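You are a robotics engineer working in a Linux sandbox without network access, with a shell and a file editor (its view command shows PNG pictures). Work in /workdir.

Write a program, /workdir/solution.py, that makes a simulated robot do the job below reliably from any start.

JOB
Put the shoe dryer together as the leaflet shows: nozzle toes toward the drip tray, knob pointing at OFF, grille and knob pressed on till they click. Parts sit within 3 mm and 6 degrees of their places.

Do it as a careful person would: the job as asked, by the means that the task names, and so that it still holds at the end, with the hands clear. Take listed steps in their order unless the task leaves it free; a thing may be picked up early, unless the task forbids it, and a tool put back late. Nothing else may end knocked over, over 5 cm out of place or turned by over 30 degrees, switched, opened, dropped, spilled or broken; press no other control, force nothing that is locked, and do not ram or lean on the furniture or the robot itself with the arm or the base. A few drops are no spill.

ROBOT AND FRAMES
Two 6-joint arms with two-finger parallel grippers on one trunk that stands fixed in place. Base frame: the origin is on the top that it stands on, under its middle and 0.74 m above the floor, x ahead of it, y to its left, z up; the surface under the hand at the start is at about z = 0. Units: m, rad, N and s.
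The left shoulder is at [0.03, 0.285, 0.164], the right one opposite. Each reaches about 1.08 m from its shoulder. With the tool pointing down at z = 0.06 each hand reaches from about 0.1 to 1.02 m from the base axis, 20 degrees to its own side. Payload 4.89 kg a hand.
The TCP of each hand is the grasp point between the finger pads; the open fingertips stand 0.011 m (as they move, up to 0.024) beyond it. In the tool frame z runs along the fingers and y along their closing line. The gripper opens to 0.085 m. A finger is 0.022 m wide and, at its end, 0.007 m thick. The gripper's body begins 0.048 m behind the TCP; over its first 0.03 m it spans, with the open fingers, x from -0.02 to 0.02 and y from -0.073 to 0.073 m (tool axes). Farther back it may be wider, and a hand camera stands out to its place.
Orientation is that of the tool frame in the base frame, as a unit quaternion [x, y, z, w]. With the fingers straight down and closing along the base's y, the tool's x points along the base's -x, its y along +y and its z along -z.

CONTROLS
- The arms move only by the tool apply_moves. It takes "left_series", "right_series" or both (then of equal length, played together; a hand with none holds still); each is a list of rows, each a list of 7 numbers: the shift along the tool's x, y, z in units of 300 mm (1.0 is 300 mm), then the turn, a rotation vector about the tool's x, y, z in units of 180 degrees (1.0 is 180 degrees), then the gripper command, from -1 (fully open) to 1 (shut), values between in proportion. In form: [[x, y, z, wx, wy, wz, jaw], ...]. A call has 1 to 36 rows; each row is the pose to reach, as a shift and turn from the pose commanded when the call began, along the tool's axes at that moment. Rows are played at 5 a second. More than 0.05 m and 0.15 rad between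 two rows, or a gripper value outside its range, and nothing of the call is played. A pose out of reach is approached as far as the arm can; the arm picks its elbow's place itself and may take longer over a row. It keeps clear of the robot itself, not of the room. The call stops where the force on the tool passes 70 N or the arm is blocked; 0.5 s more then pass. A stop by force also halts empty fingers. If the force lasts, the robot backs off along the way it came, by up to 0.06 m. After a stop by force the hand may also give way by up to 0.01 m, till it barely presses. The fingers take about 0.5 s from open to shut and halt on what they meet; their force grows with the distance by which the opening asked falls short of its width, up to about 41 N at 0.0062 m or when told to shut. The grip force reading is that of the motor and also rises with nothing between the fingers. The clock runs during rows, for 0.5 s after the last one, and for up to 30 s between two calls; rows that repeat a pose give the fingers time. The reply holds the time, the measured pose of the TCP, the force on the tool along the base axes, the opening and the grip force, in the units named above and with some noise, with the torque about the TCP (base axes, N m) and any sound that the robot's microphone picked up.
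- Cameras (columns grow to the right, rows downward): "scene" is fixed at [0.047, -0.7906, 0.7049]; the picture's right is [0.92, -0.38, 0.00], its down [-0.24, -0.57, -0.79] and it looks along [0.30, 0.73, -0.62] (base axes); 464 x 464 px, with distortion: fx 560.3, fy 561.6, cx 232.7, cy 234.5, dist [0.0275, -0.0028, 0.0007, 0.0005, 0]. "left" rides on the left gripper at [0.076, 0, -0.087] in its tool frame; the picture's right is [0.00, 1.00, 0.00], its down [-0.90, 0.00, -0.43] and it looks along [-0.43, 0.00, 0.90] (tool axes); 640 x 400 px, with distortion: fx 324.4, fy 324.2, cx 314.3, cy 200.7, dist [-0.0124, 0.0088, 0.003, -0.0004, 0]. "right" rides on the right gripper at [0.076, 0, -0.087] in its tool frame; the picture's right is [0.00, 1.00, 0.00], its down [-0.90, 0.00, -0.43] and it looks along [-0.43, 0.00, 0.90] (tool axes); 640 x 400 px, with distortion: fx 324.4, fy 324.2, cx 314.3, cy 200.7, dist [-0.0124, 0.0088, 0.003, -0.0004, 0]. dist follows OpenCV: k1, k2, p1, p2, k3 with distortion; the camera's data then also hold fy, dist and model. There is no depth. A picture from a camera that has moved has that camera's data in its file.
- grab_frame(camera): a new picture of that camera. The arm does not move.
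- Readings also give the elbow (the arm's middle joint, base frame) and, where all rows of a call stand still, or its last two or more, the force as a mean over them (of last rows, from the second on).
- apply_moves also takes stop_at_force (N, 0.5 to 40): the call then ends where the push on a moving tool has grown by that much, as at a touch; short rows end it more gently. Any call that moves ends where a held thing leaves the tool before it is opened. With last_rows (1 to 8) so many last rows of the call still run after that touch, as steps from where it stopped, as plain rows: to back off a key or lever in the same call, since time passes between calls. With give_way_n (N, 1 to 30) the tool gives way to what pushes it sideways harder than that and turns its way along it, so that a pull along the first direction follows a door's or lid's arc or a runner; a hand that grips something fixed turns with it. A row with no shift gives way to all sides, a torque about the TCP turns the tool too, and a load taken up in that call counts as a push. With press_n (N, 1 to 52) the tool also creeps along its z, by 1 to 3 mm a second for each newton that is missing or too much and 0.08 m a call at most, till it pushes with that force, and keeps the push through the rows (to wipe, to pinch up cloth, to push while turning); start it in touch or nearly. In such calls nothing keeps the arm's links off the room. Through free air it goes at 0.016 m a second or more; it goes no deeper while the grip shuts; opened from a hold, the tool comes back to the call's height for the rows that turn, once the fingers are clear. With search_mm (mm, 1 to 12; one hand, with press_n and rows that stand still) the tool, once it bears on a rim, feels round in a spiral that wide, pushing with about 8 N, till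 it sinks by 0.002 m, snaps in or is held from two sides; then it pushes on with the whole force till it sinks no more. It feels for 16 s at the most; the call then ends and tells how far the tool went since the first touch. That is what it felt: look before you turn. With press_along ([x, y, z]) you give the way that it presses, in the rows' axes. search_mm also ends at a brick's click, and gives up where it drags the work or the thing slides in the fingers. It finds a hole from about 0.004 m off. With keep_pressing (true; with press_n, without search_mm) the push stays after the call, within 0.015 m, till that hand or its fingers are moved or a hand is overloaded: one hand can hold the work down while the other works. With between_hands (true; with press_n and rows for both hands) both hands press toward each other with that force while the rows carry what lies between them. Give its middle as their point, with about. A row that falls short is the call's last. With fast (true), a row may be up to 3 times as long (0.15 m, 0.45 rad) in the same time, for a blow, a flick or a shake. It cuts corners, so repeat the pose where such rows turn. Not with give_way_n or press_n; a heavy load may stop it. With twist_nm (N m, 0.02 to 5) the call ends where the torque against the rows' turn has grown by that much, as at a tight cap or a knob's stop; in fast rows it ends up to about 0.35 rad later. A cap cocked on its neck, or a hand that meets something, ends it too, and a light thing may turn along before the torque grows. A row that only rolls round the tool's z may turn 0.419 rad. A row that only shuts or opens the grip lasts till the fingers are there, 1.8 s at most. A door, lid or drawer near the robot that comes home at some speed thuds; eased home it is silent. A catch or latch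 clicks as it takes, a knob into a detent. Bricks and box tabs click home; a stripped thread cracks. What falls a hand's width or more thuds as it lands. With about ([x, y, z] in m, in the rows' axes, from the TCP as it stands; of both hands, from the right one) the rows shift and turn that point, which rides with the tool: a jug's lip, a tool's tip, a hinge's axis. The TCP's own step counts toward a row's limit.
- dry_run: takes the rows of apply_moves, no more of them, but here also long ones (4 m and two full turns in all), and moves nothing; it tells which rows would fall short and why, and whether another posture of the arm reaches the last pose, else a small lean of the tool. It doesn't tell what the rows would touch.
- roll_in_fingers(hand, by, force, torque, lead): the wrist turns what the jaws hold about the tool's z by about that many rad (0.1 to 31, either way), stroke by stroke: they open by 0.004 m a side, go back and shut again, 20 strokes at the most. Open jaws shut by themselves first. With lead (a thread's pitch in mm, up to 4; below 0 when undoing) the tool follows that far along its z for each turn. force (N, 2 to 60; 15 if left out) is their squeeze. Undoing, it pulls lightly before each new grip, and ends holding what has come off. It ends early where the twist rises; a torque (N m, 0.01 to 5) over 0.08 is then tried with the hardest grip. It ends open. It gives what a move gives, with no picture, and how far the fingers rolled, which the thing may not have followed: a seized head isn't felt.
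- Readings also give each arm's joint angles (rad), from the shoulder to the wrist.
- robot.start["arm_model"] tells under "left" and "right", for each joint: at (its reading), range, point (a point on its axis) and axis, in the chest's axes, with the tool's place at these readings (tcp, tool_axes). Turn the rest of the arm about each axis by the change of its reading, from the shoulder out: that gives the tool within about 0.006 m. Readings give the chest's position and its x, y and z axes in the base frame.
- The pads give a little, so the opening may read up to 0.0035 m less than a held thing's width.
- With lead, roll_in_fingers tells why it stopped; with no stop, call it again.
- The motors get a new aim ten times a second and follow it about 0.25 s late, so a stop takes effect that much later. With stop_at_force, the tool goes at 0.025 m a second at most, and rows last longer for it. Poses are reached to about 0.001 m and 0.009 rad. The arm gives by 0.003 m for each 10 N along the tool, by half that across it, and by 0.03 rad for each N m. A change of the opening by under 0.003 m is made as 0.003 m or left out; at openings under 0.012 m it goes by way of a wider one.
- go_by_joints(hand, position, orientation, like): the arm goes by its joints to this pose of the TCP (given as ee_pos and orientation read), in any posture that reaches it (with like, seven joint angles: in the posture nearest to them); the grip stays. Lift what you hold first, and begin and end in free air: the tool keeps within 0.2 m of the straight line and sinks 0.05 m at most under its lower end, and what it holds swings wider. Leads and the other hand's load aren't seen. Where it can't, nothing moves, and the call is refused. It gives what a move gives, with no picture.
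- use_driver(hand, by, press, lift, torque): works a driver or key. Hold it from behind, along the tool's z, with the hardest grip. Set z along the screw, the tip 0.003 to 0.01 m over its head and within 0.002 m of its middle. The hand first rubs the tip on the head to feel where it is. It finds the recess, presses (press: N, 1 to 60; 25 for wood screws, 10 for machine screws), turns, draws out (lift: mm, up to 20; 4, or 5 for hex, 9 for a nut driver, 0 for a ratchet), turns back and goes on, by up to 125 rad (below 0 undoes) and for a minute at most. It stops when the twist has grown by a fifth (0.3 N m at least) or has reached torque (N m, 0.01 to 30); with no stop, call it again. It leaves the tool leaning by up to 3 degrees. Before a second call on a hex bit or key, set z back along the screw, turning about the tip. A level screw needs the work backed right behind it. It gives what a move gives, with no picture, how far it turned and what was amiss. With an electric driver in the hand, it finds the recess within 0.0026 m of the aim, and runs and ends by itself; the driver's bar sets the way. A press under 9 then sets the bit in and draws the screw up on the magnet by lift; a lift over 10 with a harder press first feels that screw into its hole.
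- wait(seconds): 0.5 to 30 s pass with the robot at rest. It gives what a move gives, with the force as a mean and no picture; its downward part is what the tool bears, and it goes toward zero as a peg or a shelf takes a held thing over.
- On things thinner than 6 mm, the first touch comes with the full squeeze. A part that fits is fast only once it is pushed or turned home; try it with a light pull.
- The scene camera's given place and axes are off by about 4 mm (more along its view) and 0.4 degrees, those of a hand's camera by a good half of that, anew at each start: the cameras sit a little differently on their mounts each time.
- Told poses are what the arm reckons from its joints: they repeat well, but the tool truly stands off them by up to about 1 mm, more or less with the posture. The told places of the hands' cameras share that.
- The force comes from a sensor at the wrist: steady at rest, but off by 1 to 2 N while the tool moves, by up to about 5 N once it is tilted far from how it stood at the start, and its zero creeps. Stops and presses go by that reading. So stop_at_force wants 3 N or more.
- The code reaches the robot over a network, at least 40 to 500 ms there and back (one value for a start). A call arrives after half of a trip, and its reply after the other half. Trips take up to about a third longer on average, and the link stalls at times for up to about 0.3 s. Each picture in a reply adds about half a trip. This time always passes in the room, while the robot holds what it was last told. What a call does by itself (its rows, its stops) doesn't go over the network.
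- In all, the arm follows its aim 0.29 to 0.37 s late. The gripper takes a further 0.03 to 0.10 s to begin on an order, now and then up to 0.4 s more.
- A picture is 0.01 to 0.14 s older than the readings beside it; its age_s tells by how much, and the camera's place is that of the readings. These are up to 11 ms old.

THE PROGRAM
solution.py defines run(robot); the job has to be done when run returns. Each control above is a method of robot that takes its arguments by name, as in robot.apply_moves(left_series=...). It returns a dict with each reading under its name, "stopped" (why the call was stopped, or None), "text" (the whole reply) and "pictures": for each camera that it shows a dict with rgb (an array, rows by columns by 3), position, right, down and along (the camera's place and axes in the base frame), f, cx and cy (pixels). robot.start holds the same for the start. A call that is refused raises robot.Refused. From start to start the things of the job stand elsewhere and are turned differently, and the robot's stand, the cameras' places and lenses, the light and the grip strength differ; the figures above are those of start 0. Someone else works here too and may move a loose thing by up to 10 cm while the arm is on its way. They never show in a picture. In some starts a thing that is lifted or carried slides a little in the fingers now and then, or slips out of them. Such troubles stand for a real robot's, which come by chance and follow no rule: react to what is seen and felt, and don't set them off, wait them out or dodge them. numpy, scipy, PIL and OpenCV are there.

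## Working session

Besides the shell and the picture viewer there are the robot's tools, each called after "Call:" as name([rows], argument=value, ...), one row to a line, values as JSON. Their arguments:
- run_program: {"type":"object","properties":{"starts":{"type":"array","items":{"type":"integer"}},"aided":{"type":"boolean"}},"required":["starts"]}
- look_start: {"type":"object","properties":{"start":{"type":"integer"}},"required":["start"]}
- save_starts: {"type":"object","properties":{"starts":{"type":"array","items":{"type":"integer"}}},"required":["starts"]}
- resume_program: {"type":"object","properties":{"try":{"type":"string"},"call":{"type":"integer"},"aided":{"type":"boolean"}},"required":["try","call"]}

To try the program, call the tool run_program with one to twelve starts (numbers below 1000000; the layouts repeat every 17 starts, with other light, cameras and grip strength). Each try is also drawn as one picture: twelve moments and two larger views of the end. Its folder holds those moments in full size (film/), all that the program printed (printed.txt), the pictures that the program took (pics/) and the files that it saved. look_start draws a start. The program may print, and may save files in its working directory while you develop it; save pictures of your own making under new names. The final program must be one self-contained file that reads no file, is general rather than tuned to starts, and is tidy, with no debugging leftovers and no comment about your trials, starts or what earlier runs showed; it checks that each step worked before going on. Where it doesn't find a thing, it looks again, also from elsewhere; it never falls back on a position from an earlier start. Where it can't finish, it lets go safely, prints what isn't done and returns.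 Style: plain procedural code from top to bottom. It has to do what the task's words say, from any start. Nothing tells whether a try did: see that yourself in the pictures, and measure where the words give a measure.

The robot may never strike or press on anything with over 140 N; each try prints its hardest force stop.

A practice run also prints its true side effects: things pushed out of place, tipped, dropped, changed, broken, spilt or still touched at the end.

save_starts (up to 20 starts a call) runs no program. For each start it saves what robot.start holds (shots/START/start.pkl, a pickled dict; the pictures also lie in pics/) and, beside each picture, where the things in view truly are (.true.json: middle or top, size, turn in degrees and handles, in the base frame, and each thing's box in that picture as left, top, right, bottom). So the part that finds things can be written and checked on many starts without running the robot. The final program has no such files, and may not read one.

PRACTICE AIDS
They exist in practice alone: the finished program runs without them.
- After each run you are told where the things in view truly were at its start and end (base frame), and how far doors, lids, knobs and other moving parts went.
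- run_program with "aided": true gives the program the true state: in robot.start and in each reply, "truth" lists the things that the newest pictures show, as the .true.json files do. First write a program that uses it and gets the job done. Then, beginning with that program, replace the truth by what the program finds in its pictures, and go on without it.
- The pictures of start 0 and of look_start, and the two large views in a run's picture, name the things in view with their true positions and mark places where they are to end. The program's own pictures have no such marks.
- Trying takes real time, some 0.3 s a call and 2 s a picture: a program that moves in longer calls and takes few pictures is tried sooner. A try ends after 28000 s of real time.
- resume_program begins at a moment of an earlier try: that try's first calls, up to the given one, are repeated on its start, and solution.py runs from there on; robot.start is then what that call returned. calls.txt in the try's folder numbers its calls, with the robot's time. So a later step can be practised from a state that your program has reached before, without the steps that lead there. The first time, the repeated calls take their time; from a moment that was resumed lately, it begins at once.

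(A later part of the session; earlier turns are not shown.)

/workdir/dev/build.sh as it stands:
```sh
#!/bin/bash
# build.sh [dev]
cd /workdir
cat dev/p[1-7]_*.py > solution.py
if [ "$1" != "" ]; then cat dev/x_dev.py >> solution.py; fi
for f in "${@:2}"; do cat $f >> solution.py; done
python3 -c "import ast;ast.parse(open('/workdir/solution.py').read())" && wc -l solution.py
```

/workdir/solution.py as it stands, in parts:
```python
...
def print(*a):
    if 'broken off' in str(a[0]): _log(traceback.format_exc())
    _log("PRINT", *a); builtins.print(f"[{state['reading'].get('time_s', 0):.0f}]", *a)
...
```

```bash
cd /workdir; cat dev/p2_fit.py dev/p3_things.py
```

```text
# ---------------------------------------------------------------- shape models

TONES = {"dark": (-0.33, -0.33, -0.33), "light": (0.33, 0.33, 0.33), "pale": (-0.6, 0.0, 1.0), "slate": (-1.4, 0.0, 0.9),
         "blue": (-0.7, 0.0, 0.7), "not blue": (0.7, 0.0, -0.7), "red": (0.7, -0.7, 0.0), "green": (-1.1, 0.8, -0.05),
         "any": (0.0, 0.0, 0.0)}


def ring(half_x, half_y, z, rounding=0.0, x=0.0, y=0.0, facets=4):
    """A rounded rectangle, counterclockwise seen from above."""
    points = []
    for corner, (sx, sy) in enumerate(((1, 1), (-1, 1), (-1, -1), (1, -1))):
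        for angle in np.linspace(0, np.pi / 2, facets + 1 if rounding else 1) + corner * np.pi / 2:
            points.append((x + sx * (half_x - rounding) + rounding * np.cos(angle),
                           y + sy * (half_y - rounding) + rounding * np.sin(angle), z))
    return np.array(points)


def circle(radius, z, x=0.0, y=0.0, facets=36):
    angles = np.arange(facets) * 2 * np.pi / facets
    return np.c_[x + radius * np.cos(angles), y + radius * np.sin(angles), np.full(facets, z)]


def prism(lower, top, tone, creases=False):
    return lower, np.c_[lower[:, :2], np.full(len(lower), top)], tone, creases


def build_model(solids, marks=()):
    """Solids are convex (lower ring, upper ring, tone, whether the upper rim shows as a crease).

    Marks are (ring, tone), counterclockwise as they are seen. The model lists all edges, each with
    the normals of the two faces that meet in it, and the planes that bound each solid.
    """
    edges, hulls = [], []
    for index, (lower, upper, tone, creases) in enumerate(solids):
        lower_next, upper_next = np.roll(lower, -1, 0), np.roll(upper, -1, 0)
        sides = unit(np.cross(upper_next - lower, upper - lower_next))
        caps = unit(np.array([-np.cross(lower, lower_next).sum(0), np.cross(upper, upper_next).sum(0)]))
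        normals = np.r_[sides, caps]
        hulls.append(np.c_[normals, (np.r_[lower, upper] @ normals.T).max(0)])
        for k in range(len(lower)):
            edges += [(lower[k], lower_next[k], sides[k], caps[0], TONES[tone], (index, 0, 0)),
                      (upper[k], upper_next[k], sides[k], caps[1], TONES[tone], (index, creases, 0)),
                      (lower[k], upper[k], sides[k], sides[k - 1], TONES[tone], (index, 0, 0))]
    for points, tone in marks:
        face = unit(np.cross(points, np.roll(points, -1, 0)).sum(0))
        for a, b in zip(points, np.roll(points, -1, 0)):
            edges.append((a, b, unit(np.cross(b - a, face)), face, TONES[tone], (-1, 0, 1)))
    model = dict(zip(("from", "to", "side", "cap", "tone", "role"), np.array(edges, float).transpose(1, 0, 2)))
    width = max(len(hull) for hull in hulls)
    model["hulls"] = np.array([np.r_[hull, np.repeat(hull[:1], width - len(hull), 0)] for hull in hulls])
    model["solid tones"] = np.array([TONES[solid[2]] for solid in solids])
    model["rings"] = [np.r_[solid[0], solid[1]] for solid in solids]
    model["dark patches"] = ([corners for corners, solid in zip(model["rings"], solids) if solid[2] == "dark"]
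                             + [points for points, tone in marks if tone == "dark"])
    model["corners"] = np.concatenate(model["rings"])
    model["middle"] = (model["corners"].min(0) + model["corners"].max(0)) / 2
    model["half"] = np.ptp(model["corners"], axis=0) / 2
    return model


def pierce(model, eye, points):
    """Where the rays from the eye (at 0) to the points (at 1) enter each solid; inf where they miss it."""
    hulls = model["hulls"]
    slope = np.tensordot(points - eye, hulls[..., :3], (1, 2))
    slope[np.abs(slope) < 1e-12] = 1e-12
    reach = (hulls[..., 3] - hulls[..., :3] @ eye) / slope
    enter = np.where(slope < 0, reach, 0).max(-1)
    return np.where(enter < np.where(slope > 0, reach, np.inf).min(-1), enter, np.inf)


def outline(model, eye, spacing):
    """Points on the model's edges that show from the eye: place, direction, outward way, tone and edge number."""
    ray = eye - (model["from"] + model["to"]) / 2
    side, cap = (model["side"] * ray).sum(1) > 0, (model["cap"] * ray).sum(1) > 0
    owner, crease, mark = model["role"].T
    chosen = np.flatnonzero(np.where(mark > 0, cap, (side != cap) | (side & cap & (crease > 0))))
    ends = np.cumsum(np.linalg.norm(model["to"][chosen] - model["from"][chosen], axis=1))
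    stations = np.arange(spacing / 2, ends[-1], spacing)
    slot = np.searchsorted(ends, stations)
    edge = chosen[slot]
    direction = unit(model["to"][edge] - model["from"][edge])
    points = model["to"][edge] - direction * (ends[slot] - stations)[:, None]
    across = unit(np.cross(direction, points - eye))
    outward = model["side"][edge] + model["cap"][edge] * (side != cap)[edge, None] * (mark[edge, None] == 0)
    outward = across * np.sign((across * outward).sum(1))[:, None]
    enter = pierce(model, eye, points + 0.0005 * outward)
    rim = ((side != cap) & (mark == 0))[edge]
    alike = (model["tone"][edge, None] == model["solid tones"]).all(-1) & rim[:, None]
    foreign = owner[edge, None] != np.arange(len(model["hulls"]))
    keep = ~(foreign & ((enter < 0.99) | (alike & np.isfinite(enter)))).any(1)
    tones = model["tone"][edge] * (rim | (mark[edge] > 0))[:, None]
    return points[keep], direction[keep], outward[keep], tones[keep], edge[keep]


# ---------------------------------------------------------------- pictures

def camera_pose(view):
    return view["tool"] @ state["mount"][view["hand"]]


def project(view, points, camera=None):
    """Pixels and depths of points."""
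    camera = camera_pose(view) if camera is None else camera
    local = (points - camera[:3, 3]) @ camera[:3, :3]
    depth = local[..., 2]
    x, y = np.moveaxis(np.clip(local[..., :2] / np.maximum(depth, 1e-3)[..., None], -3, 3), -1, 0)
    k1, k2, p1, p2, k3 = view["dist"]
    r2 = np.minimum(x * x + y * y, 2.0)
    gain = 1 + r2 * (k1 + r2 * (k2 + r2 * k3))
    u = x * gain + 2 * p1 * x * y + p2 * (r2 + 2 * x * x)
    v = y * gain + p1 * (r2 + 2 * y * y) + 2 * p2 * x * y
    return np.stack([u * view["f"] + view["cx"], v * view["fy"] + view["cy"]], -1), depth


def sample(image, pixels):
    """The image's values at a two-dimensional array of pixel places."""
    return cv2.remap(image, pixels.astype(np.float32), None, cv2.INTER_LINEAR, borderMode=cv2.BORDER_REPLICATE)


def in_sight(view, points, others=()):
    """Which points lie in the picture with neither the robot nor one of the other things in front of them."""
    pixels, depth = project(view, points)
    rows, columns = view["cover"].shape
    u, v = np.moveaxis(np.round(pixels).astype(int), -1, 0)
    clear = (u > 3) & (v > 3) & (u < columns - 4) & (v < rows - 4) & (depth > 0.02)
    clear &= depth < view["cover"][np.clip(v, 0, rows - 1), np.clip(u, 0, columns - 1)]
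    clear[clear] = ~hidden(camera_pose(view)[:3, 3], points[clear], [*others, *view["load"]])
    return clear


def hidden(eye, points, others):
    """Which points have one of the things between them and the eye."""
    covered = np.zeros(len(points), bool)
    rays = unit(points - eye)
    for thing in others:
        model, back = MODELS[thing["kind"]], inverse(thing["pose"])
        towards = carry(thing["pose"], model["middle"]) - eye
        near = np.flatnonzero(towards @ towards - (rays @ towards) ** 2 < model["half"] @ model["half"])
        if len(near):
            covered[near] |= (pierce(model, carry(back, eye), carry(back, points[near])) < 0.99).any(1)
    return covered


def finger_shapes(opening):
    """Corner points of convex pieces that cover the fingers, in the tool frame."""
    half, tip = opening / 2, tip_reach(opening)
    pieces = []
    for side in (1, -1):
        for wide, inner, outer, back, front in ((0.0115, 0.0, 0.008, 0.04, 0.0), (0.01, 0.006, 0.016, 0.05, 0.006),
                                                (0.015, 0.004, 0.036, 0.06, 0.036), (0.021, -0.004, 0.045, 0.075, 0.043)):
            pieces.append(np.array([(x, side * (half + y), tip - z)
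                                    for x in (-wide, wide) for y in (inner, outer) for z in (back, front)]))
    return pieces


def make_view(hand, picture):
    """A picture with its camera's data, the tool's pose and the depth at which the robot covers each pixel."""
    told = shift(*picture["position"])
    told[:3, :3] = Rotation.from_matrix(np.array([picture[k] for k in ("right", "down", "along")]).T).as_matrix()
    if hand not in state["told mount"]:
        state["told mount"][hand] = state["mount"][hand] = inverse(tool_now(hand)) @ told
    view = {key: picture[key] for key in ("f", "fy", "cx", "cy", "dist")}
    view.update(hand=hand, tool=tool_now(hand), opening=opening_now(hand), load=[])
    view["tool"][:3, :3] = told[:3, :3] @ state["told mount"][hand][:3, :3].T
    view["image"] = cv2.GaussianBlur(np.asarray(picture["rgb"], np.float32), (0, 0), 0.6)
    cover = np.full(view["image"].shape[:2], np.inf, np.float32)
    mast = [(-0.27 * z, 0, 0.1 + z, 0.026) for z in np.arange(0, 0.8, 0.025)]
    mast += [(x, 0, 0.103, 0.03) for x in np.arange(-0.1, 0.07, 0.02)] + [(0, 0, z, 0.053) for z in (0.015, 0.06)]
    feet = [(0.06, y, z, 0.066 if z else 0.076) for y in (0.42, -0.42) for z in np.arange(7) * 0.03]
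    balls = np.r_[mast, feet, whole_arm(hand)[:WRIST_BALLS.start], whole_arm(OTHER[hand])]
    shell = unit(np.array([(x, y, z) for x in (-1, 0, 1) for y in (-1, 0, 1) for z in (-1, 0, 1) if x or y or z]))
    pixels, depths = project(view, balls[:, None, :3] + 1.05 * balls[:, 3:, None] * shell)
    for k in np.argsort(-depths.mean(1)):
        if depths[k].min() > 0.02:
            cv2.fillConvexPoly(cover, cv2.convexHull(pixels[k].astype(np.int32)), float(depths[k].min()))
    for piece in finger_shapes(view["opening"]):
        pixels, depths = project(view, carry(view["tool"], piece))
        shape = cv2.fillConvexPoly(np.zeros(cover.shape, np.uint8), cv2.convexHull(np.round(pixels).astype(np.int32)), 1)
        shape = cv2.dilate(shape, np.ones((7, 7) if hand in state["calibrated"] else (25, 25), np.uint8)) > 0
        cover[shape] = np.minimum(cover[shape], depths.min())
    view["cover"] = cover
    return view


def take_view(hand):
    view = make_view(hand, state["robot"].grab_frame(camera=hand)["pictures"][hand])
    held = state["held"].get(hand)
    if held:
        view["load"] = [{"kind": held["kind"], "pose": view["tool"] @ held["in hand"]}]
    return view


# ---------------------------------------------------------------- fitting models to edges

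def edge_profiles(view, model, pose, others, span):
    """For each visible edge point, how well an edge of the right tone shows at each offset across it."""
    camera = camera_pose(view)
    eye = carry(inverse(pose), camera[:3, 3])
    distance = np.linalg.norm(eye - model["middle"])
    spacing = max(2.5 * distance / view["f"], np.linalg.norm(model["half"]) / 45)
    local, direction, outward, tones, edge = outline(model, eye, spacing)
    points = carry(pose, local)
    keep = np.ones(len(points), bool) if others is None else in_sight(view, points, others)
    found = {"all": len(points), "points": points[keep], "local": local[keep], "edge": edge[keep]}
    if keep.sum() < 6:
        return None
    points, tones = points[keep], tones[keep]
    pixels, depth = project(view, points)
    tangent = unit(project(view, points + 1e-4 * direction[keep] @ pose[:3, :3].T)[0] - pixels)
    normal = tangent[:, ::-1] * [1, -1]
    away = project(view, points + 1e-4 * outward[keep] @ pose[:3, :3].T)[0] - pixels
    normal *= np.where((normal * away).sum(1) < 0, -1, 1)[:, None]
    offsets = np.arange(-span - 2, span + 2.1, 0.5)
    line = pixels[:, None] + offsets[:, None] * normal[:, None]
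    colours = sum(sample(view["image"], line + k * tangent[:, None]) for k in (-1.2, 0, 1.2)) / 3
    steep = np.linalg.norm(colours[:, 5:-3] - colours[:, 3:-5], axis=-1)
    logs = np.log(colours + 8)
    tone = np.einsum("nsc,nc->ns", logs[:, :-8] - logs[:, 8:], tones)
    any_tone = np.where(tones.any(1), model.get("any tone", 0.0), 0.5)
    tone = np.maximum(tone, any_tone[:, None] * np.linalg.norm(logs[:, :-8] - logs[:, 8:], axis=-1))
    before, here, after = steep[:, :-2], steep[:, 1:-1], steep[:, 2:]
    peak = (here > before) & (here >= after)
    found["offsets"] = offsets[5:-5] + 0.25 * (before - after) / np.minimum(before - 2 * here + after, -1e-6) * peak
    found["sharp"] = peak * np.clip(here / 4 - 0.4, 0, 1)
    toned = np.clip(tone[:, 1:-1] / 0.12 - 0.25, 0, 1)
    found["merit"] = found["sharp"] * toned * np.sqrt(here / (here.max(1, keepdims=True) + 1e-6))
    scaled = (pixels - [view["cx"], view["cy"]]) / view["f"]
    pull = np.c_[normal, -(normal * scaled).sum(1)] @ camera[:3, :3].T * (view["f"] / depth)[:, None]
    found.update(pixels=pixels, normal=normal, slope=np.c_[pull, np.cross(points - pose[:3, 3], pull)])
    return found


def fit_model(views, model, pose, spread, others=(), spans=(7, 4, 3)):
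    """Moves the model onto the edges in the views.

    spread is how far (shifts and turns, base axes) the pose may be from the given one. The result has the
    pose, the share of the visible edge points that lie on an edge (support), the share of the points that
    are visible (seen), and the pose's information matrix.
    A long thing's sides fit anywhere along its length, so its support is limited by that of its ends.
    """
    anchor, prior = pose, np.diag(1 / np.square(spread))
    result = {"pose": pose, "support": 0.0, "seen": 0.0, "information": np.zeros((6, 6)), "each": [None] * len(views)}
    for span in spans:
        profiles = [edge_profiles(view, model, pose, others, span) for view in views]
        used = [found for found in profiles if found]
        if not used:
            return result
        offsets, merit, slope = (np.concatenate([found[key] for found in used]) for key in ("offsets", "merit", "slope"))
        rows, step, lag = np.arange(len(slope)), np.zeros(6), difference(pose, anchor)
        for width in np.geomspace(0.6 * span, max(0.6, 0.15 * span), 7):
            miss = offsets - (slope @ step)[:, None]
            best = np.argmax(merit / (1 + (miss / width) ** 2), 1)
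            miss = miss[rows, best]
            weight = merit[rows, best] / (1 + (miss / width) ** 2) ** 2
            information = slope.T @ (slope * weight[:, None]) / max(width, 0.8) ** 2
            pull = slope.T @ (weight * miss) / max(width, 0.8) ** 2
            step += np.linalg.solve(information + prior, pull - prior @ (lag + step))
        pose = nudged(pose, step)
    good = (np.abs(miss) < 1.3) & (merit[rows, best] > 0.25)
    cuts = np.cumsum([len(found["slope"]) for found in used])[:-1]
    for found, hits, place, share in zip(used, *(np.split(x, cuts) for x in (good, offsets[rows, best], weight))):
        found.update(good=hits, place=place, weight=share)
    on_ends = good[np.abs(np.concatenate([found["local"][:, 0] for found in used])) > model.get("ends", np.inf)]
    support = min(good.mean(), 0.25 + on_ends.mean()) if len(on_ends) > 4 else good.mean()
    result.update(pose=pose, support=support, information=information, each=profiles,
                  seen=max(len(found["slope"]) / found["all"] for found in used))
    return result


# ---------------------------------------------------------------- the things

def slanted_ring(back, front, half_x, rounding):
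    """A cross-section of the nozzle between a point (y, z) on its back and one on its front."""
    (y, z), (dy, dz) = np.add(back, front) / 2, np.subtract(back, front)
    half_y = np.hypot(dy, dz) / 2
    section = ring(half_x, half_y, 0, min(rounding, half_y - 1e-4), facets=3)
    return carry(shift(0, y, z) @ turn("x", np.degrees(np.arctan2(dz, dy))), section)


NOZZLE_RINGS = [ring(0.018, 0.026, z, 0.0097, facets=3) for z in (0, 0.024)] + [
    slanted_ring(row[:2], row[2:4], *row[4:]) for row in 0.001 * np.array([
        (21.1, 44.2, -25.1, 41.8, 19.4, 11.3), (12.0, 65.0, -28.8, 55.6, 20.1, 13.3), (-2.8, 81.4, -32.5, 67.3, 21.4, 11.5),
        (-17.4, 93.4, -40.2, 74.9, 19.7, 10.7), (-33.5, 97.5, -47.7, 79.3, 18.5, 8.8), (-42.9, 98.1, -51.0, 84.2, 14.2, 7.3),
        (-50.0, 96.5, -54.1, 87.3, 9.7, 4.6)])]
NOZZLE_SOLIDS = [(lower, upper, "blue", False) for lower, upper in zip(NOZZLE_RINGS, NOZZLE_RINGS[1:])]

TRAY_SOLIDS = [(ring(0.1297, 0.0223, 0, 0.005), ring(0.13, 0.0223, 0.0208, 0.005), "blue", False)]
SOCKET = ring(0.0153, 0.0233, -0.0001, 0.007)[::-1]
LEAFLET_FACE = shift(0, -0.0964, 0.0065) @ turn("x", 60) @ shift(y=0.1495)

MODELS = {
    "leaflet": build_model([(*(carry(LEAFLET_FACE, ring(0.2097, 0.1495, z)) for z in (-0.005, 0)), "light", False)]),
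    "leaflet foot": build_model([prism(ring(0.2097, 0.02, 0, y=-0.077), 0.005, "light")]),
    "body": build_model(
        [prism(ring(0.1598, 0.0598, 0.0045, 0.0118), 0.0594, "pale"), prism(ring(0.148, 0.0325, 0.002, y=-0.0875), 0.0244, "pale")]
        + [prism(ring(0.0145, 0.0225, 0.06, 0.0062, x=x), 0.077, "dark") for x in (0.12, -0.12)],
        [(ring(0.00736, 0.0354, 0.0595, x=-0.07), "dark"), (circle(0.0359, 0.0595), "dark")]),
    "filter": build_model([prism(ring(0.00695, 0.0347, 0), 0.0535, "green", True)]),
    "wheel": build_model([prism(circle(0.032, 0), 0.0029, "red"), prism(circle(0.008, 0.0029, facets=20), 0.0266, "any", True)]),
    "knob": build_model([prism(circle(0.0153, 0, facets=28), 0.0182, "dark")],
                        [(ring(0.0016, 0.007, 0.0197, y=0.008), "light"), (circle(0.0044, -0.0001, facets=12)[::-1], "dark")]),
    "grille": build_model(
        [prism(circle(0.035, 0), 0.005, "dark"), prism(circle(0.0409, 0.005), 0.0097, "dark"),
         prism(circle(0.0091, 0.0097, facets=20), 0.023, "any")], [(circle(0.0328, 0.0098), "any"), (circle(0.0328, -0.0001)[::-1], "any")]),
    "tray": dict(build_model(TRAY_SOLIDS), ends=0.126),
    "tube": build_model(
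        [prism(ring(0.018, 0.026, 0, 0.0099), 0.075, "slate", True), prism(ring(0.01465, 0.0226, 0.075, 0.0062), 0.0908, "slate"),
         (ring(0.01465, 0.0226, 0.0908, 0.0062), ring(0.0124, 0.0202, 0.095, 0.0041), "slate", False)],
        [(ring(0.01185, 0.0199, 0.0951, 0.0036), "dark"), (SOCKET, "dark")]),
    "nozzle": build_model(NOZZLE_SOLIDS, [(SOCKET, "dark")]),
}

# From as near as the fingers, the nozzle's vents and the tray's rounded rim show too.
VENTS = [(carry(shift(0, y, z) @ turn("x", -slope), ring(0.0102, 0.0009, 0)), "not blue") for y, z, slope in (
    (0.0152, 0.0573, 65), (0.0095, 0.0679, 55), (0.0023, 0.0767, 48),
    (-0.0060, 0.0846, 38), (-0.0149, 0.0911, 28), (-0.0251, 0.0959, 18))]
NEAR_MODELS = {"nozzle": build_model(NOZZLE_SOLIDS, VENTS),
               "tray": dict(build_model([prism(ring(0.13, 0.0225, 0, 0.005), 0.0213, "blue")]), ends=0.126)}

# A part that has tumbled may lie against any background, and the tray's open top has to be told from its bottom.
TUMBLED_MODELS = {kind: {**model, "any tone": 0.5} for kind, model in MODELS.items()}
TUMBLED_MODELS["tray"].update(build_model(TRAY_SOLIDS, [(ring(0.1278, 0.0201, 0.0209, 0.003), "any")]))

POINTER = build_model([prism(ring(0.0016, 0.007, 0.0196, y=0.008), 0.0197, "light")])

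# For each kind: its colour class, the turn after which it looks the same (0 if it is round),
# and the directions in its own frame that point up when it rests on the table, upright first.
KINDS = {
    "body": ("grey", 360, [(0, 0, 1)]),
    "leaflet": ("not table", 360, [(0, 0, 1)]),
    "leaflet foot": ("not table", 360, [(0, 0, 1)]),
    "tray": ("blue", 180, [(0, 0, 1), (0, 1, 0), (0, 0, -1)]),
    "nozzle": ("blue", 360, [(0, 0, 1), (1, 0, 0.03), (-1, 0, 0.03), (0, 0.952, 0.306), (0, -0.695, -0.72), (0, -0.92, -0.39)]),
    "wheel": ("red", 0, [(0, 0, 1), (0.48, 0, -0.88), (0, 0, -1)]),
    "filter": ("green", 180, [(0, 0, 1), (1, 0, 0), (0, 1, 0)]),
    "grille": ("dark", 0, [(0, 0, 1), (0, 0, -1)]),
    "tube": ("dark", 180, [(0, 0, 1), (1, 0, 0), (0, 1, 0), (0, 0, -1)]),
    "knob": ("dark", 0, [(0, 0, 1), (1, 0, 0), (0, 0, -1)]),
}


def resting(kind, up):
    """The pose of a thing that rests on the table with its middle over the origin."""
    pose = np.eye(4)
    pose[:3, :3] = Rotation.align_vectors([UP], [unit(np.array(up, float))])[0].as_matrix()
    corners = carry(pose, MODELS[kind]["corners"])
    return shift(*-(corners.min(0) + corners.max(0))[:2] / 2, 0 if up[2] == 1 else -corners[:, 2].min()) @ pose


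def model_distance(kind, pose, points):
    """About how far the points lie outside the thing; below zero inside it."""
    hulls = MODELS[kind]["hulls"]
    local = carry(inverse(pose), points)
    return np.min([(local @ hull[:, :3].T - hull[:, 3]).max(-1) for hull in hulls], 0)


def middle(thing):
    return carry(thing["pose"], MODELS[thing["kind"]]["middle"])


def is_upright(pose):
    return pose[2, 2] > 0.98


def stands_on_table(pose):
    return pose[2, 2] > 0.9995 and abs(pose[2, 3]) < 0.002
```

```bash
cd /workdir; cat dev/p6_look.py
```

```text
# ---------------------------------------------------------------- getting about

def route(hand, goal, other_arm):
    blocks, load = obstacles() + [CLUTTER], load_balls(hand)

    def room_at(joints):
        return clearance(hand, joints, blocks, opening_now(hand), load, other_arm)

    return find_path(hand, model_joints(hand), goal, room_at, 0.015) or find_path(hand, model_joints(hand), goal, room_at, 0.005)


def park(hand):
    """Takes the arm to the first waiting posture that it can get to."""
    for joints, _ in parks_for(hand):
        path = route(hand, joints, whole_arm(OTHER[hand]))
        if path:
            follow(hand, path)
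            state["parked"].add(hand)
            return


def can_sink(hand, tool, rise):
    """Asks the robot whether the tool can come down from so far above a pose."""
    rows = rows_for(hand, way_down(tool, rise, 0, 0.015), tool_now(hand))
    return "fall short" not in state["robot"].dry_run(**{hand + "_series": rows})["text"]


def go(hand, tool, rise=0.0, insist=True, fetching=None):
    """Brings the tool so far above a pose, with the way down to it free; the other arm makes way.

    Tells whether there was a way. Unless it is to insist, it gives up where the other arm would have to dodge.
    fetching holds the balls, in the tool frame, of a part that the hand is to lift from down there.
    """
    other, column = OTHER[hand], column_joints(hand, tool, np.linspace(rise, 0, 4))[0]
    load = load_balls(hand)
    if np.isnan(column).any() or clearance(hand, column[0], obstacles() + [CLUTTER], opening_now(hand), load)[0] < 0:
        return False
    load = fetching if load is None else load
    if load is not None:
        load = np.array([np.c_[carry(pose, load[:, :3]), load[:, 3]] for pose in arm_shape(hand, column)[0]])
    for _ in range(2):
        choices = [(None, whole_arm(other))] * (other in state["parked"]) + parks_for(other)[:None if insist else 1]
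        gaps = [min(arm_gap(hand, column, balls, load).min(), 0.02) for _, balls in choices]
        for k in np.argsort(-np.array(gaps), kind="stable")[:4]:
            joints, balls = choices[k]
            dodge = gaps[k] > 0.002 and (joints is None or route(other, joints, whole_arm(hand)))
            path = dodge and route(hand, column[0], balls)
            if path:
                if joints is not None:
                    follow(other, dodge)
                state["parked"] = {other}
                follow(hand, path)
                return not rise or can_sink(hand, tool, rise)
        if not insist or max(gaps, default=0) <= 0.002:
            break
        park(hand)
    return False


def go_over(hand, tool, rise, aim, fetching=None):
    """Brings the tool so far above a pose; where there is no way, that pose is left out of further plans."""
    if not go(hand, tool, rise, fetching=fetching):
        state["balks"][hand].append(tool)
        raise Trouble(f"no way to {aim}")


def rise_clear(hand):
    """Lifts the hand until it and its load are clear of the things below."""
    tool, load = tool_now(hand), load_balls(hand)
    heights = np.arange(0, 0.2, 0.02)
    room = clearance(hand, column_joints(hand, tool, heights)[0], obstacles() + [CLUTTER], opening_now(hand), load)
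    height = heights[np.argmax(np.minimum(room, 0.012))]
    if height:
        play(hand, way_down(tool, 0, height, 0.01), stop_at_force=12)


# ---------------------------------------------------------------- looking

COUNTS = {"tray": 1, "nozzle": 2, "wheel": 1, "filter": 1, "grille": 1, "tube": 4, "knob": 1}

# The arms keep within these limits until the table's edges are measured, and stay high
# over the far half of the table until the leaflet, the one tall thing, has been found.
FIRST_LIMITS = {"far wall": 0.69, "left wall": 0.54, "right edge": 0.66}
FAR_HALF = block(shift(0.7, 0.02), 0.27, 0.36, 0, 0.275)

# Places of the left camera, where it looks and the hand's heading; the right camera takes their mirror images.
SURVEYS = [
    [((0.42, 0.3, 0.46), (0.42, 0.37), 0), ((0.45, 0.08, 0.46), (0.47, 0.05), 0), ((0.24, 0.04, 0.42), (0.16, 0.06), 0),
     ((0.26, 0.16, 0.4), (0.13, 0.26), -30), ((0.32, 0.27, 0.44), (0.25, 0.42), 0), ((0.32, 0.52, 0.44), (0.25, 0.5), 0)],
    [((0.5, 0.3, 0.42), (0.6, 0.38), 0), ((0.36, 0.2, 0.4), (0.42, 0.12), 40), ((0.3, -0.1, 0.4), (0.3, -0.2), 0),
     ((0.14, -0.14, 0.4), (0.03, -0.2), 20), ((0.3, -0.3, 0.4), (0.16, -0.45), 30), ((0.38, 0.35, 0.38), (0.36, 0.5), -20)]]


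def look(hand, eye, target, yaw):
    """A view from the eye toward the target, or None where the arm can't get there."""
    if hand not in state["held"] and state["jaw"][hand] > -1 and clearance(hand, joints_now(hand), obstacles(), FULL_OPEN)[0] > 0:
        set_jaws(hand, FULL_OPEN)
    along = unit(np.subtract(target, eye))
    for heading_now in np.radians(yaw + np.array([0, 25, -25])):
        camera = shift(*eye)
        right = unit(np.cross([np.cos(heading_now), np.sin(heading_now), 0], along))
        camera[:3, :3] = np.c_[right, np.cross(along, right), along]
        try:
            if go(hand, camera @ inverse(state["told mount"][hand]), insist=False):
                return take_view(hand)
        except Trouble as trouble:
            print(trouble)
            break
    return None


def survey(places):
    views = [look(hand, eye * MIRROR[hand], np.r_[target, 0] * MIRROR[hand], yaw * MIRROR[hand][1])
             for hand in HANDS for eye, target, yaw in places]
    return [view for view in views if view]


def look_around(point, distance, ways, enough, hands=HANDS):
    """Views of a point from several of the ways (heading, slant), each by the first hand that gets there."""
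    views, hands = [], sorted(hands, key=lambda hand: (hand in state["held"], hand in state["parked"]))
    for yaw, slant in ways:
        ahead = np.array([np.cos(np.radians(yaw)), np.sin(np.radians(yaw)), 0])
        eye = point + distance * (UP * np.cos(np.radians(slant)) - ahead * np.sin(np.radians(slant)))
        for hand in hands if len(views) < enough else ():
            view = look(hand, eye, point + 0.02 * ahead, yaw)
            if view:
                views.append(view)
                break
    return views


def move_body(pose):
    """Takes note of the body's pose; the parts that sit in it go along."""
    for thing in state["things"]:
        if thing.get("seat") is not None:
            thing["pose"] = pose @ inverse(state["body"]["pose"]) @ thing["pose"]
    state["body"]["pose"] = pose


def recheck(views, *skipped):
    """Looks whether the things that the views show still stand where they did. Those that don't are lost."""
    for thing in things_but(*skipped):
        if thing.get("seat") is None:
            fit = fit_thing(views, thing["kind"], thing["pose"], things_but(thing), (7, 4, 3))
            if fit["seen"] > 0.6 and fit["worth"] < 0.4:
                lose(thing)
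            elif fit["seen"] > 0.6 and fit["worth"] > 0.75 and thing is not state["body"]:
                thing["pose"] = fit["pose"]


def forget(part):
    state["things"] = [thing for thing in state["things"] if thing is not part]


def lose(thing):
    """Takes note that a thing is no longer where it was, and has to be looked for there."""
    state["lost"].append(middle(thing))
    if thing["pose"][2, 3] > 0.03 and np.linalg.norm(middle(thing)[:2] - state["body"]["pose"][:2, 3]) < 0.25:
        state["doubt"] = True
    if thing["kind"] in COUNTS:
        forget(thing)
    else:
        thing["lost"] = True


def missing():
    kinds = [thing["kind"] for thing in state["things"] if not thing.get("lost")]
    return [kind for kind, count in {"body": 1, "leaflet": 1, **COUNTS}.items() for _ in range(count - kinds.count(kind))]


def find_large(views, least):
    """Looks in the views for the body and the leaflet, if they are missing."""
    for kind in ("body", "leaflet"):
        if kind in missing() and (kind == "body" or "body" not in missing()):
            if kind == "body":
                found = detect(views, colour_votes(views, []), "body", 1, [], least)
            else:
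                found = detect_leaflet(views, state["body"], least)
            if found and kind not in state:
                state[kind] = found[0]
                state["things"].append(found[0])
            elif found:
                if kind == "body":
                    move_body(found[0]["pose"])
                state[kind].update(pose=found[0]["pose"], lost=False)


def find_parts(views, least):
    """Looks in the views for the parts that are missing."""
    kinds = [kind for kind in COUNTS if kind in missing()]
    votes = colour_votes(views, things_but()) if kinds else None
    for kind in kinds:
        bar = least + 0.08 * (KINDS[kind][0] == "dark") - 0.05 * (kind == "filter")
        state["things"] += detect(views, votes, kind, missing().count(kind), things_but(), bar)


def examine(part, views, least):
    """Looks closely at where a part is thought to be, and takes note of it as it lies; tells whether it is there.

    Where the close views show no better pose, the part has to be worth the least as it was thought to lie.
    """
    forget(part)
    kind, place, first = part["kind"], middle(part), chance.uniform(-25, 25)
    close = look_around(place, 0.25, [(first, 0)] + [(first + yaw, 30) for yaw in (90, -90, 180, 0, 45, -45, 135, -135)], 3)
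    far = [view for view in views[::-1] if in_sight(view, place[None], things_but()).any()]
    views += close
    found = detect_closely((close + far)[:3], kind, part["pose"], things_but())
    if found["worth"] < 0.72 or overlaps(found, things_but(), 0.004):
        found = best_fit(views, kind, part["pose"], things_but(), False)
        if found["worth"] < least or overlaps(found, things_but()):
            return False
    state["things"].append(found)
    return True


def explore():
    """Finds the table's edges and all things on it, and calibrates both hand cameras on the way."""
    for hand in HANDS:
        make_view(hand, state["reading"]["pictures"][hand])
    reach = np.max([(balls[:, :2] + balls[:, 3:]).max(0) for balls in map(whole_arm, HANDS)], 0)
    for wall, extent in zip(("far wall", "left wall"), reach):
        state[wall] = max(state[wall], extent + 0.012)
    for hand in HANDS:
        tool = tool_now(hand)
        glide(hand, shift(z=max(0.34 - tool[2, 3], 0)) @ tool)
    views = []
    for places in SURVEYS:
        if "leaflet" not in state:
            views += survey(places)
            measure_table(views, [])
            find_large(views, 0.4)
    if "body" not in state:
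        raise Trouble("the dryer body was not found")
    if "leaflet" in state:
        state["unknown"] = []
    body = state["body"]
    for hand in HANDS:
        views += look_around(body["pose"][:3, 3] + 0.06 * UP, 0.26, ((0, 0), (90, 15), (180, 25), (-90, 15)), 4, [hand])
        pose, agreement = calibrate(hand, [view for view in views if view["hand"] == hand], body["pose"], things_but(body))
        if agreement < 0.8:
            print(f"the {hand} camera's views of the body agree poorly")
        body["pose"] = pose
        state["calibrated"].add(hand)
    recheck(views)
    measure_table(views, things_but())
    find_parts(views, 0.6)
    recheck(views)
    if missing():
        views += survey(SURVEYS[1])
        find_parts(views, 0.52)
    for part in things_but():
        if part["kind"] in COUNTS and (part["worth"] < 0.8 or not stands_on_table(part["pose"])):
            examine(part, views, 0.6)
```

```bash
cd /workdir; bash dev/build.sh; cat > dev/lint.py <<'E'
import ast,re,collections
src=open('/workdir/solution.py').read(); t=ast.parse(src)
loads=collections.Counter(n.id for n in ast.walk(t) if isinstance(n,ast.Name) and isinstance(n.ctx,ast.Load))
for n in t.body:
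    names=[]
    if isinstance(n,(ast.FunctionDef,ast.ClassDef)): names=[n.name]
    elif isinstance(n,ast.Assign): names=[x.id for tg in n.targets for x in ast.walk(tg) if isinstance(x,ast.Name) and isinstance(x.ctx,ast.Store)]
    elif isinstance(n,(ast.Import,ast.ImportFrom)): names=[a.asname or a.name for a in n.names]
    for a in names:
        if not loads[a]: print('unused',a)
for f in ast.walk(t):
    if isinstance(f,ast.FunctionDef):
        l={n.id for n in ast.walk(f) if isinstance(n,ast.Name) and isinstance(n.ctx,ast.Load)}
        s={n.id for n in ast.walk(f) if isinstance(n,ast.Name) and isinstance(n.ctx,ast.Store)}|{a.arg for a in f.args.args}
        u=s-l-{'_'}
        if u: print(f.name,'unused local',u)
import builtins
defined={n.id for n in ast.walk(t) if isinstance(n,ast.Name) and isinstance(n.ctx,ast.Store)}|{n.name for n in ast.walk(t) if isinstance(n,(ast.FunctionDef,ast.ClassDef,ast.ExceptHandler))}|{a.arg for a in ast.walk(t) if isinstance(a,ast.arg)}|{a.asname or a.name for n in ast.walk(t) if isinstance(n,(ast.Import,ast.ImportFrom)) for a in n.names}
print('undefined',[a for a in loads if a not in defined and not hasattr(builtins,a)])
print('longest',max(map(len,src.splitlines())))
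for i,l in enumerate(src.splitlines()):
    if re.search(r'\b(trial|trials|run \d|start \d|debug|TODO|open\(|pickle|truth)\b',l): print(i+1,l)
E
python3 dev/lint.py; grep -n "print(" solution.py; ls runs/034_start100
```

```text
2370 solution.py
unused run
undefined []
longest 141
1611:            print(trouble)
1745:            print(f"the {hand} camera's views of the body agree poorly")
2312:            print(trouble)
2339:            print(trouble)
2368:            print(f"{stage.__name__} was broken off: {trouble}")
2370:    print("Not done: " + ", ".join(undone) if undone else "The shoe dryer is put together.")
calls.txt
film
film.png
log.txt
pics
printed.txt
rec.pkl
solution.py
```

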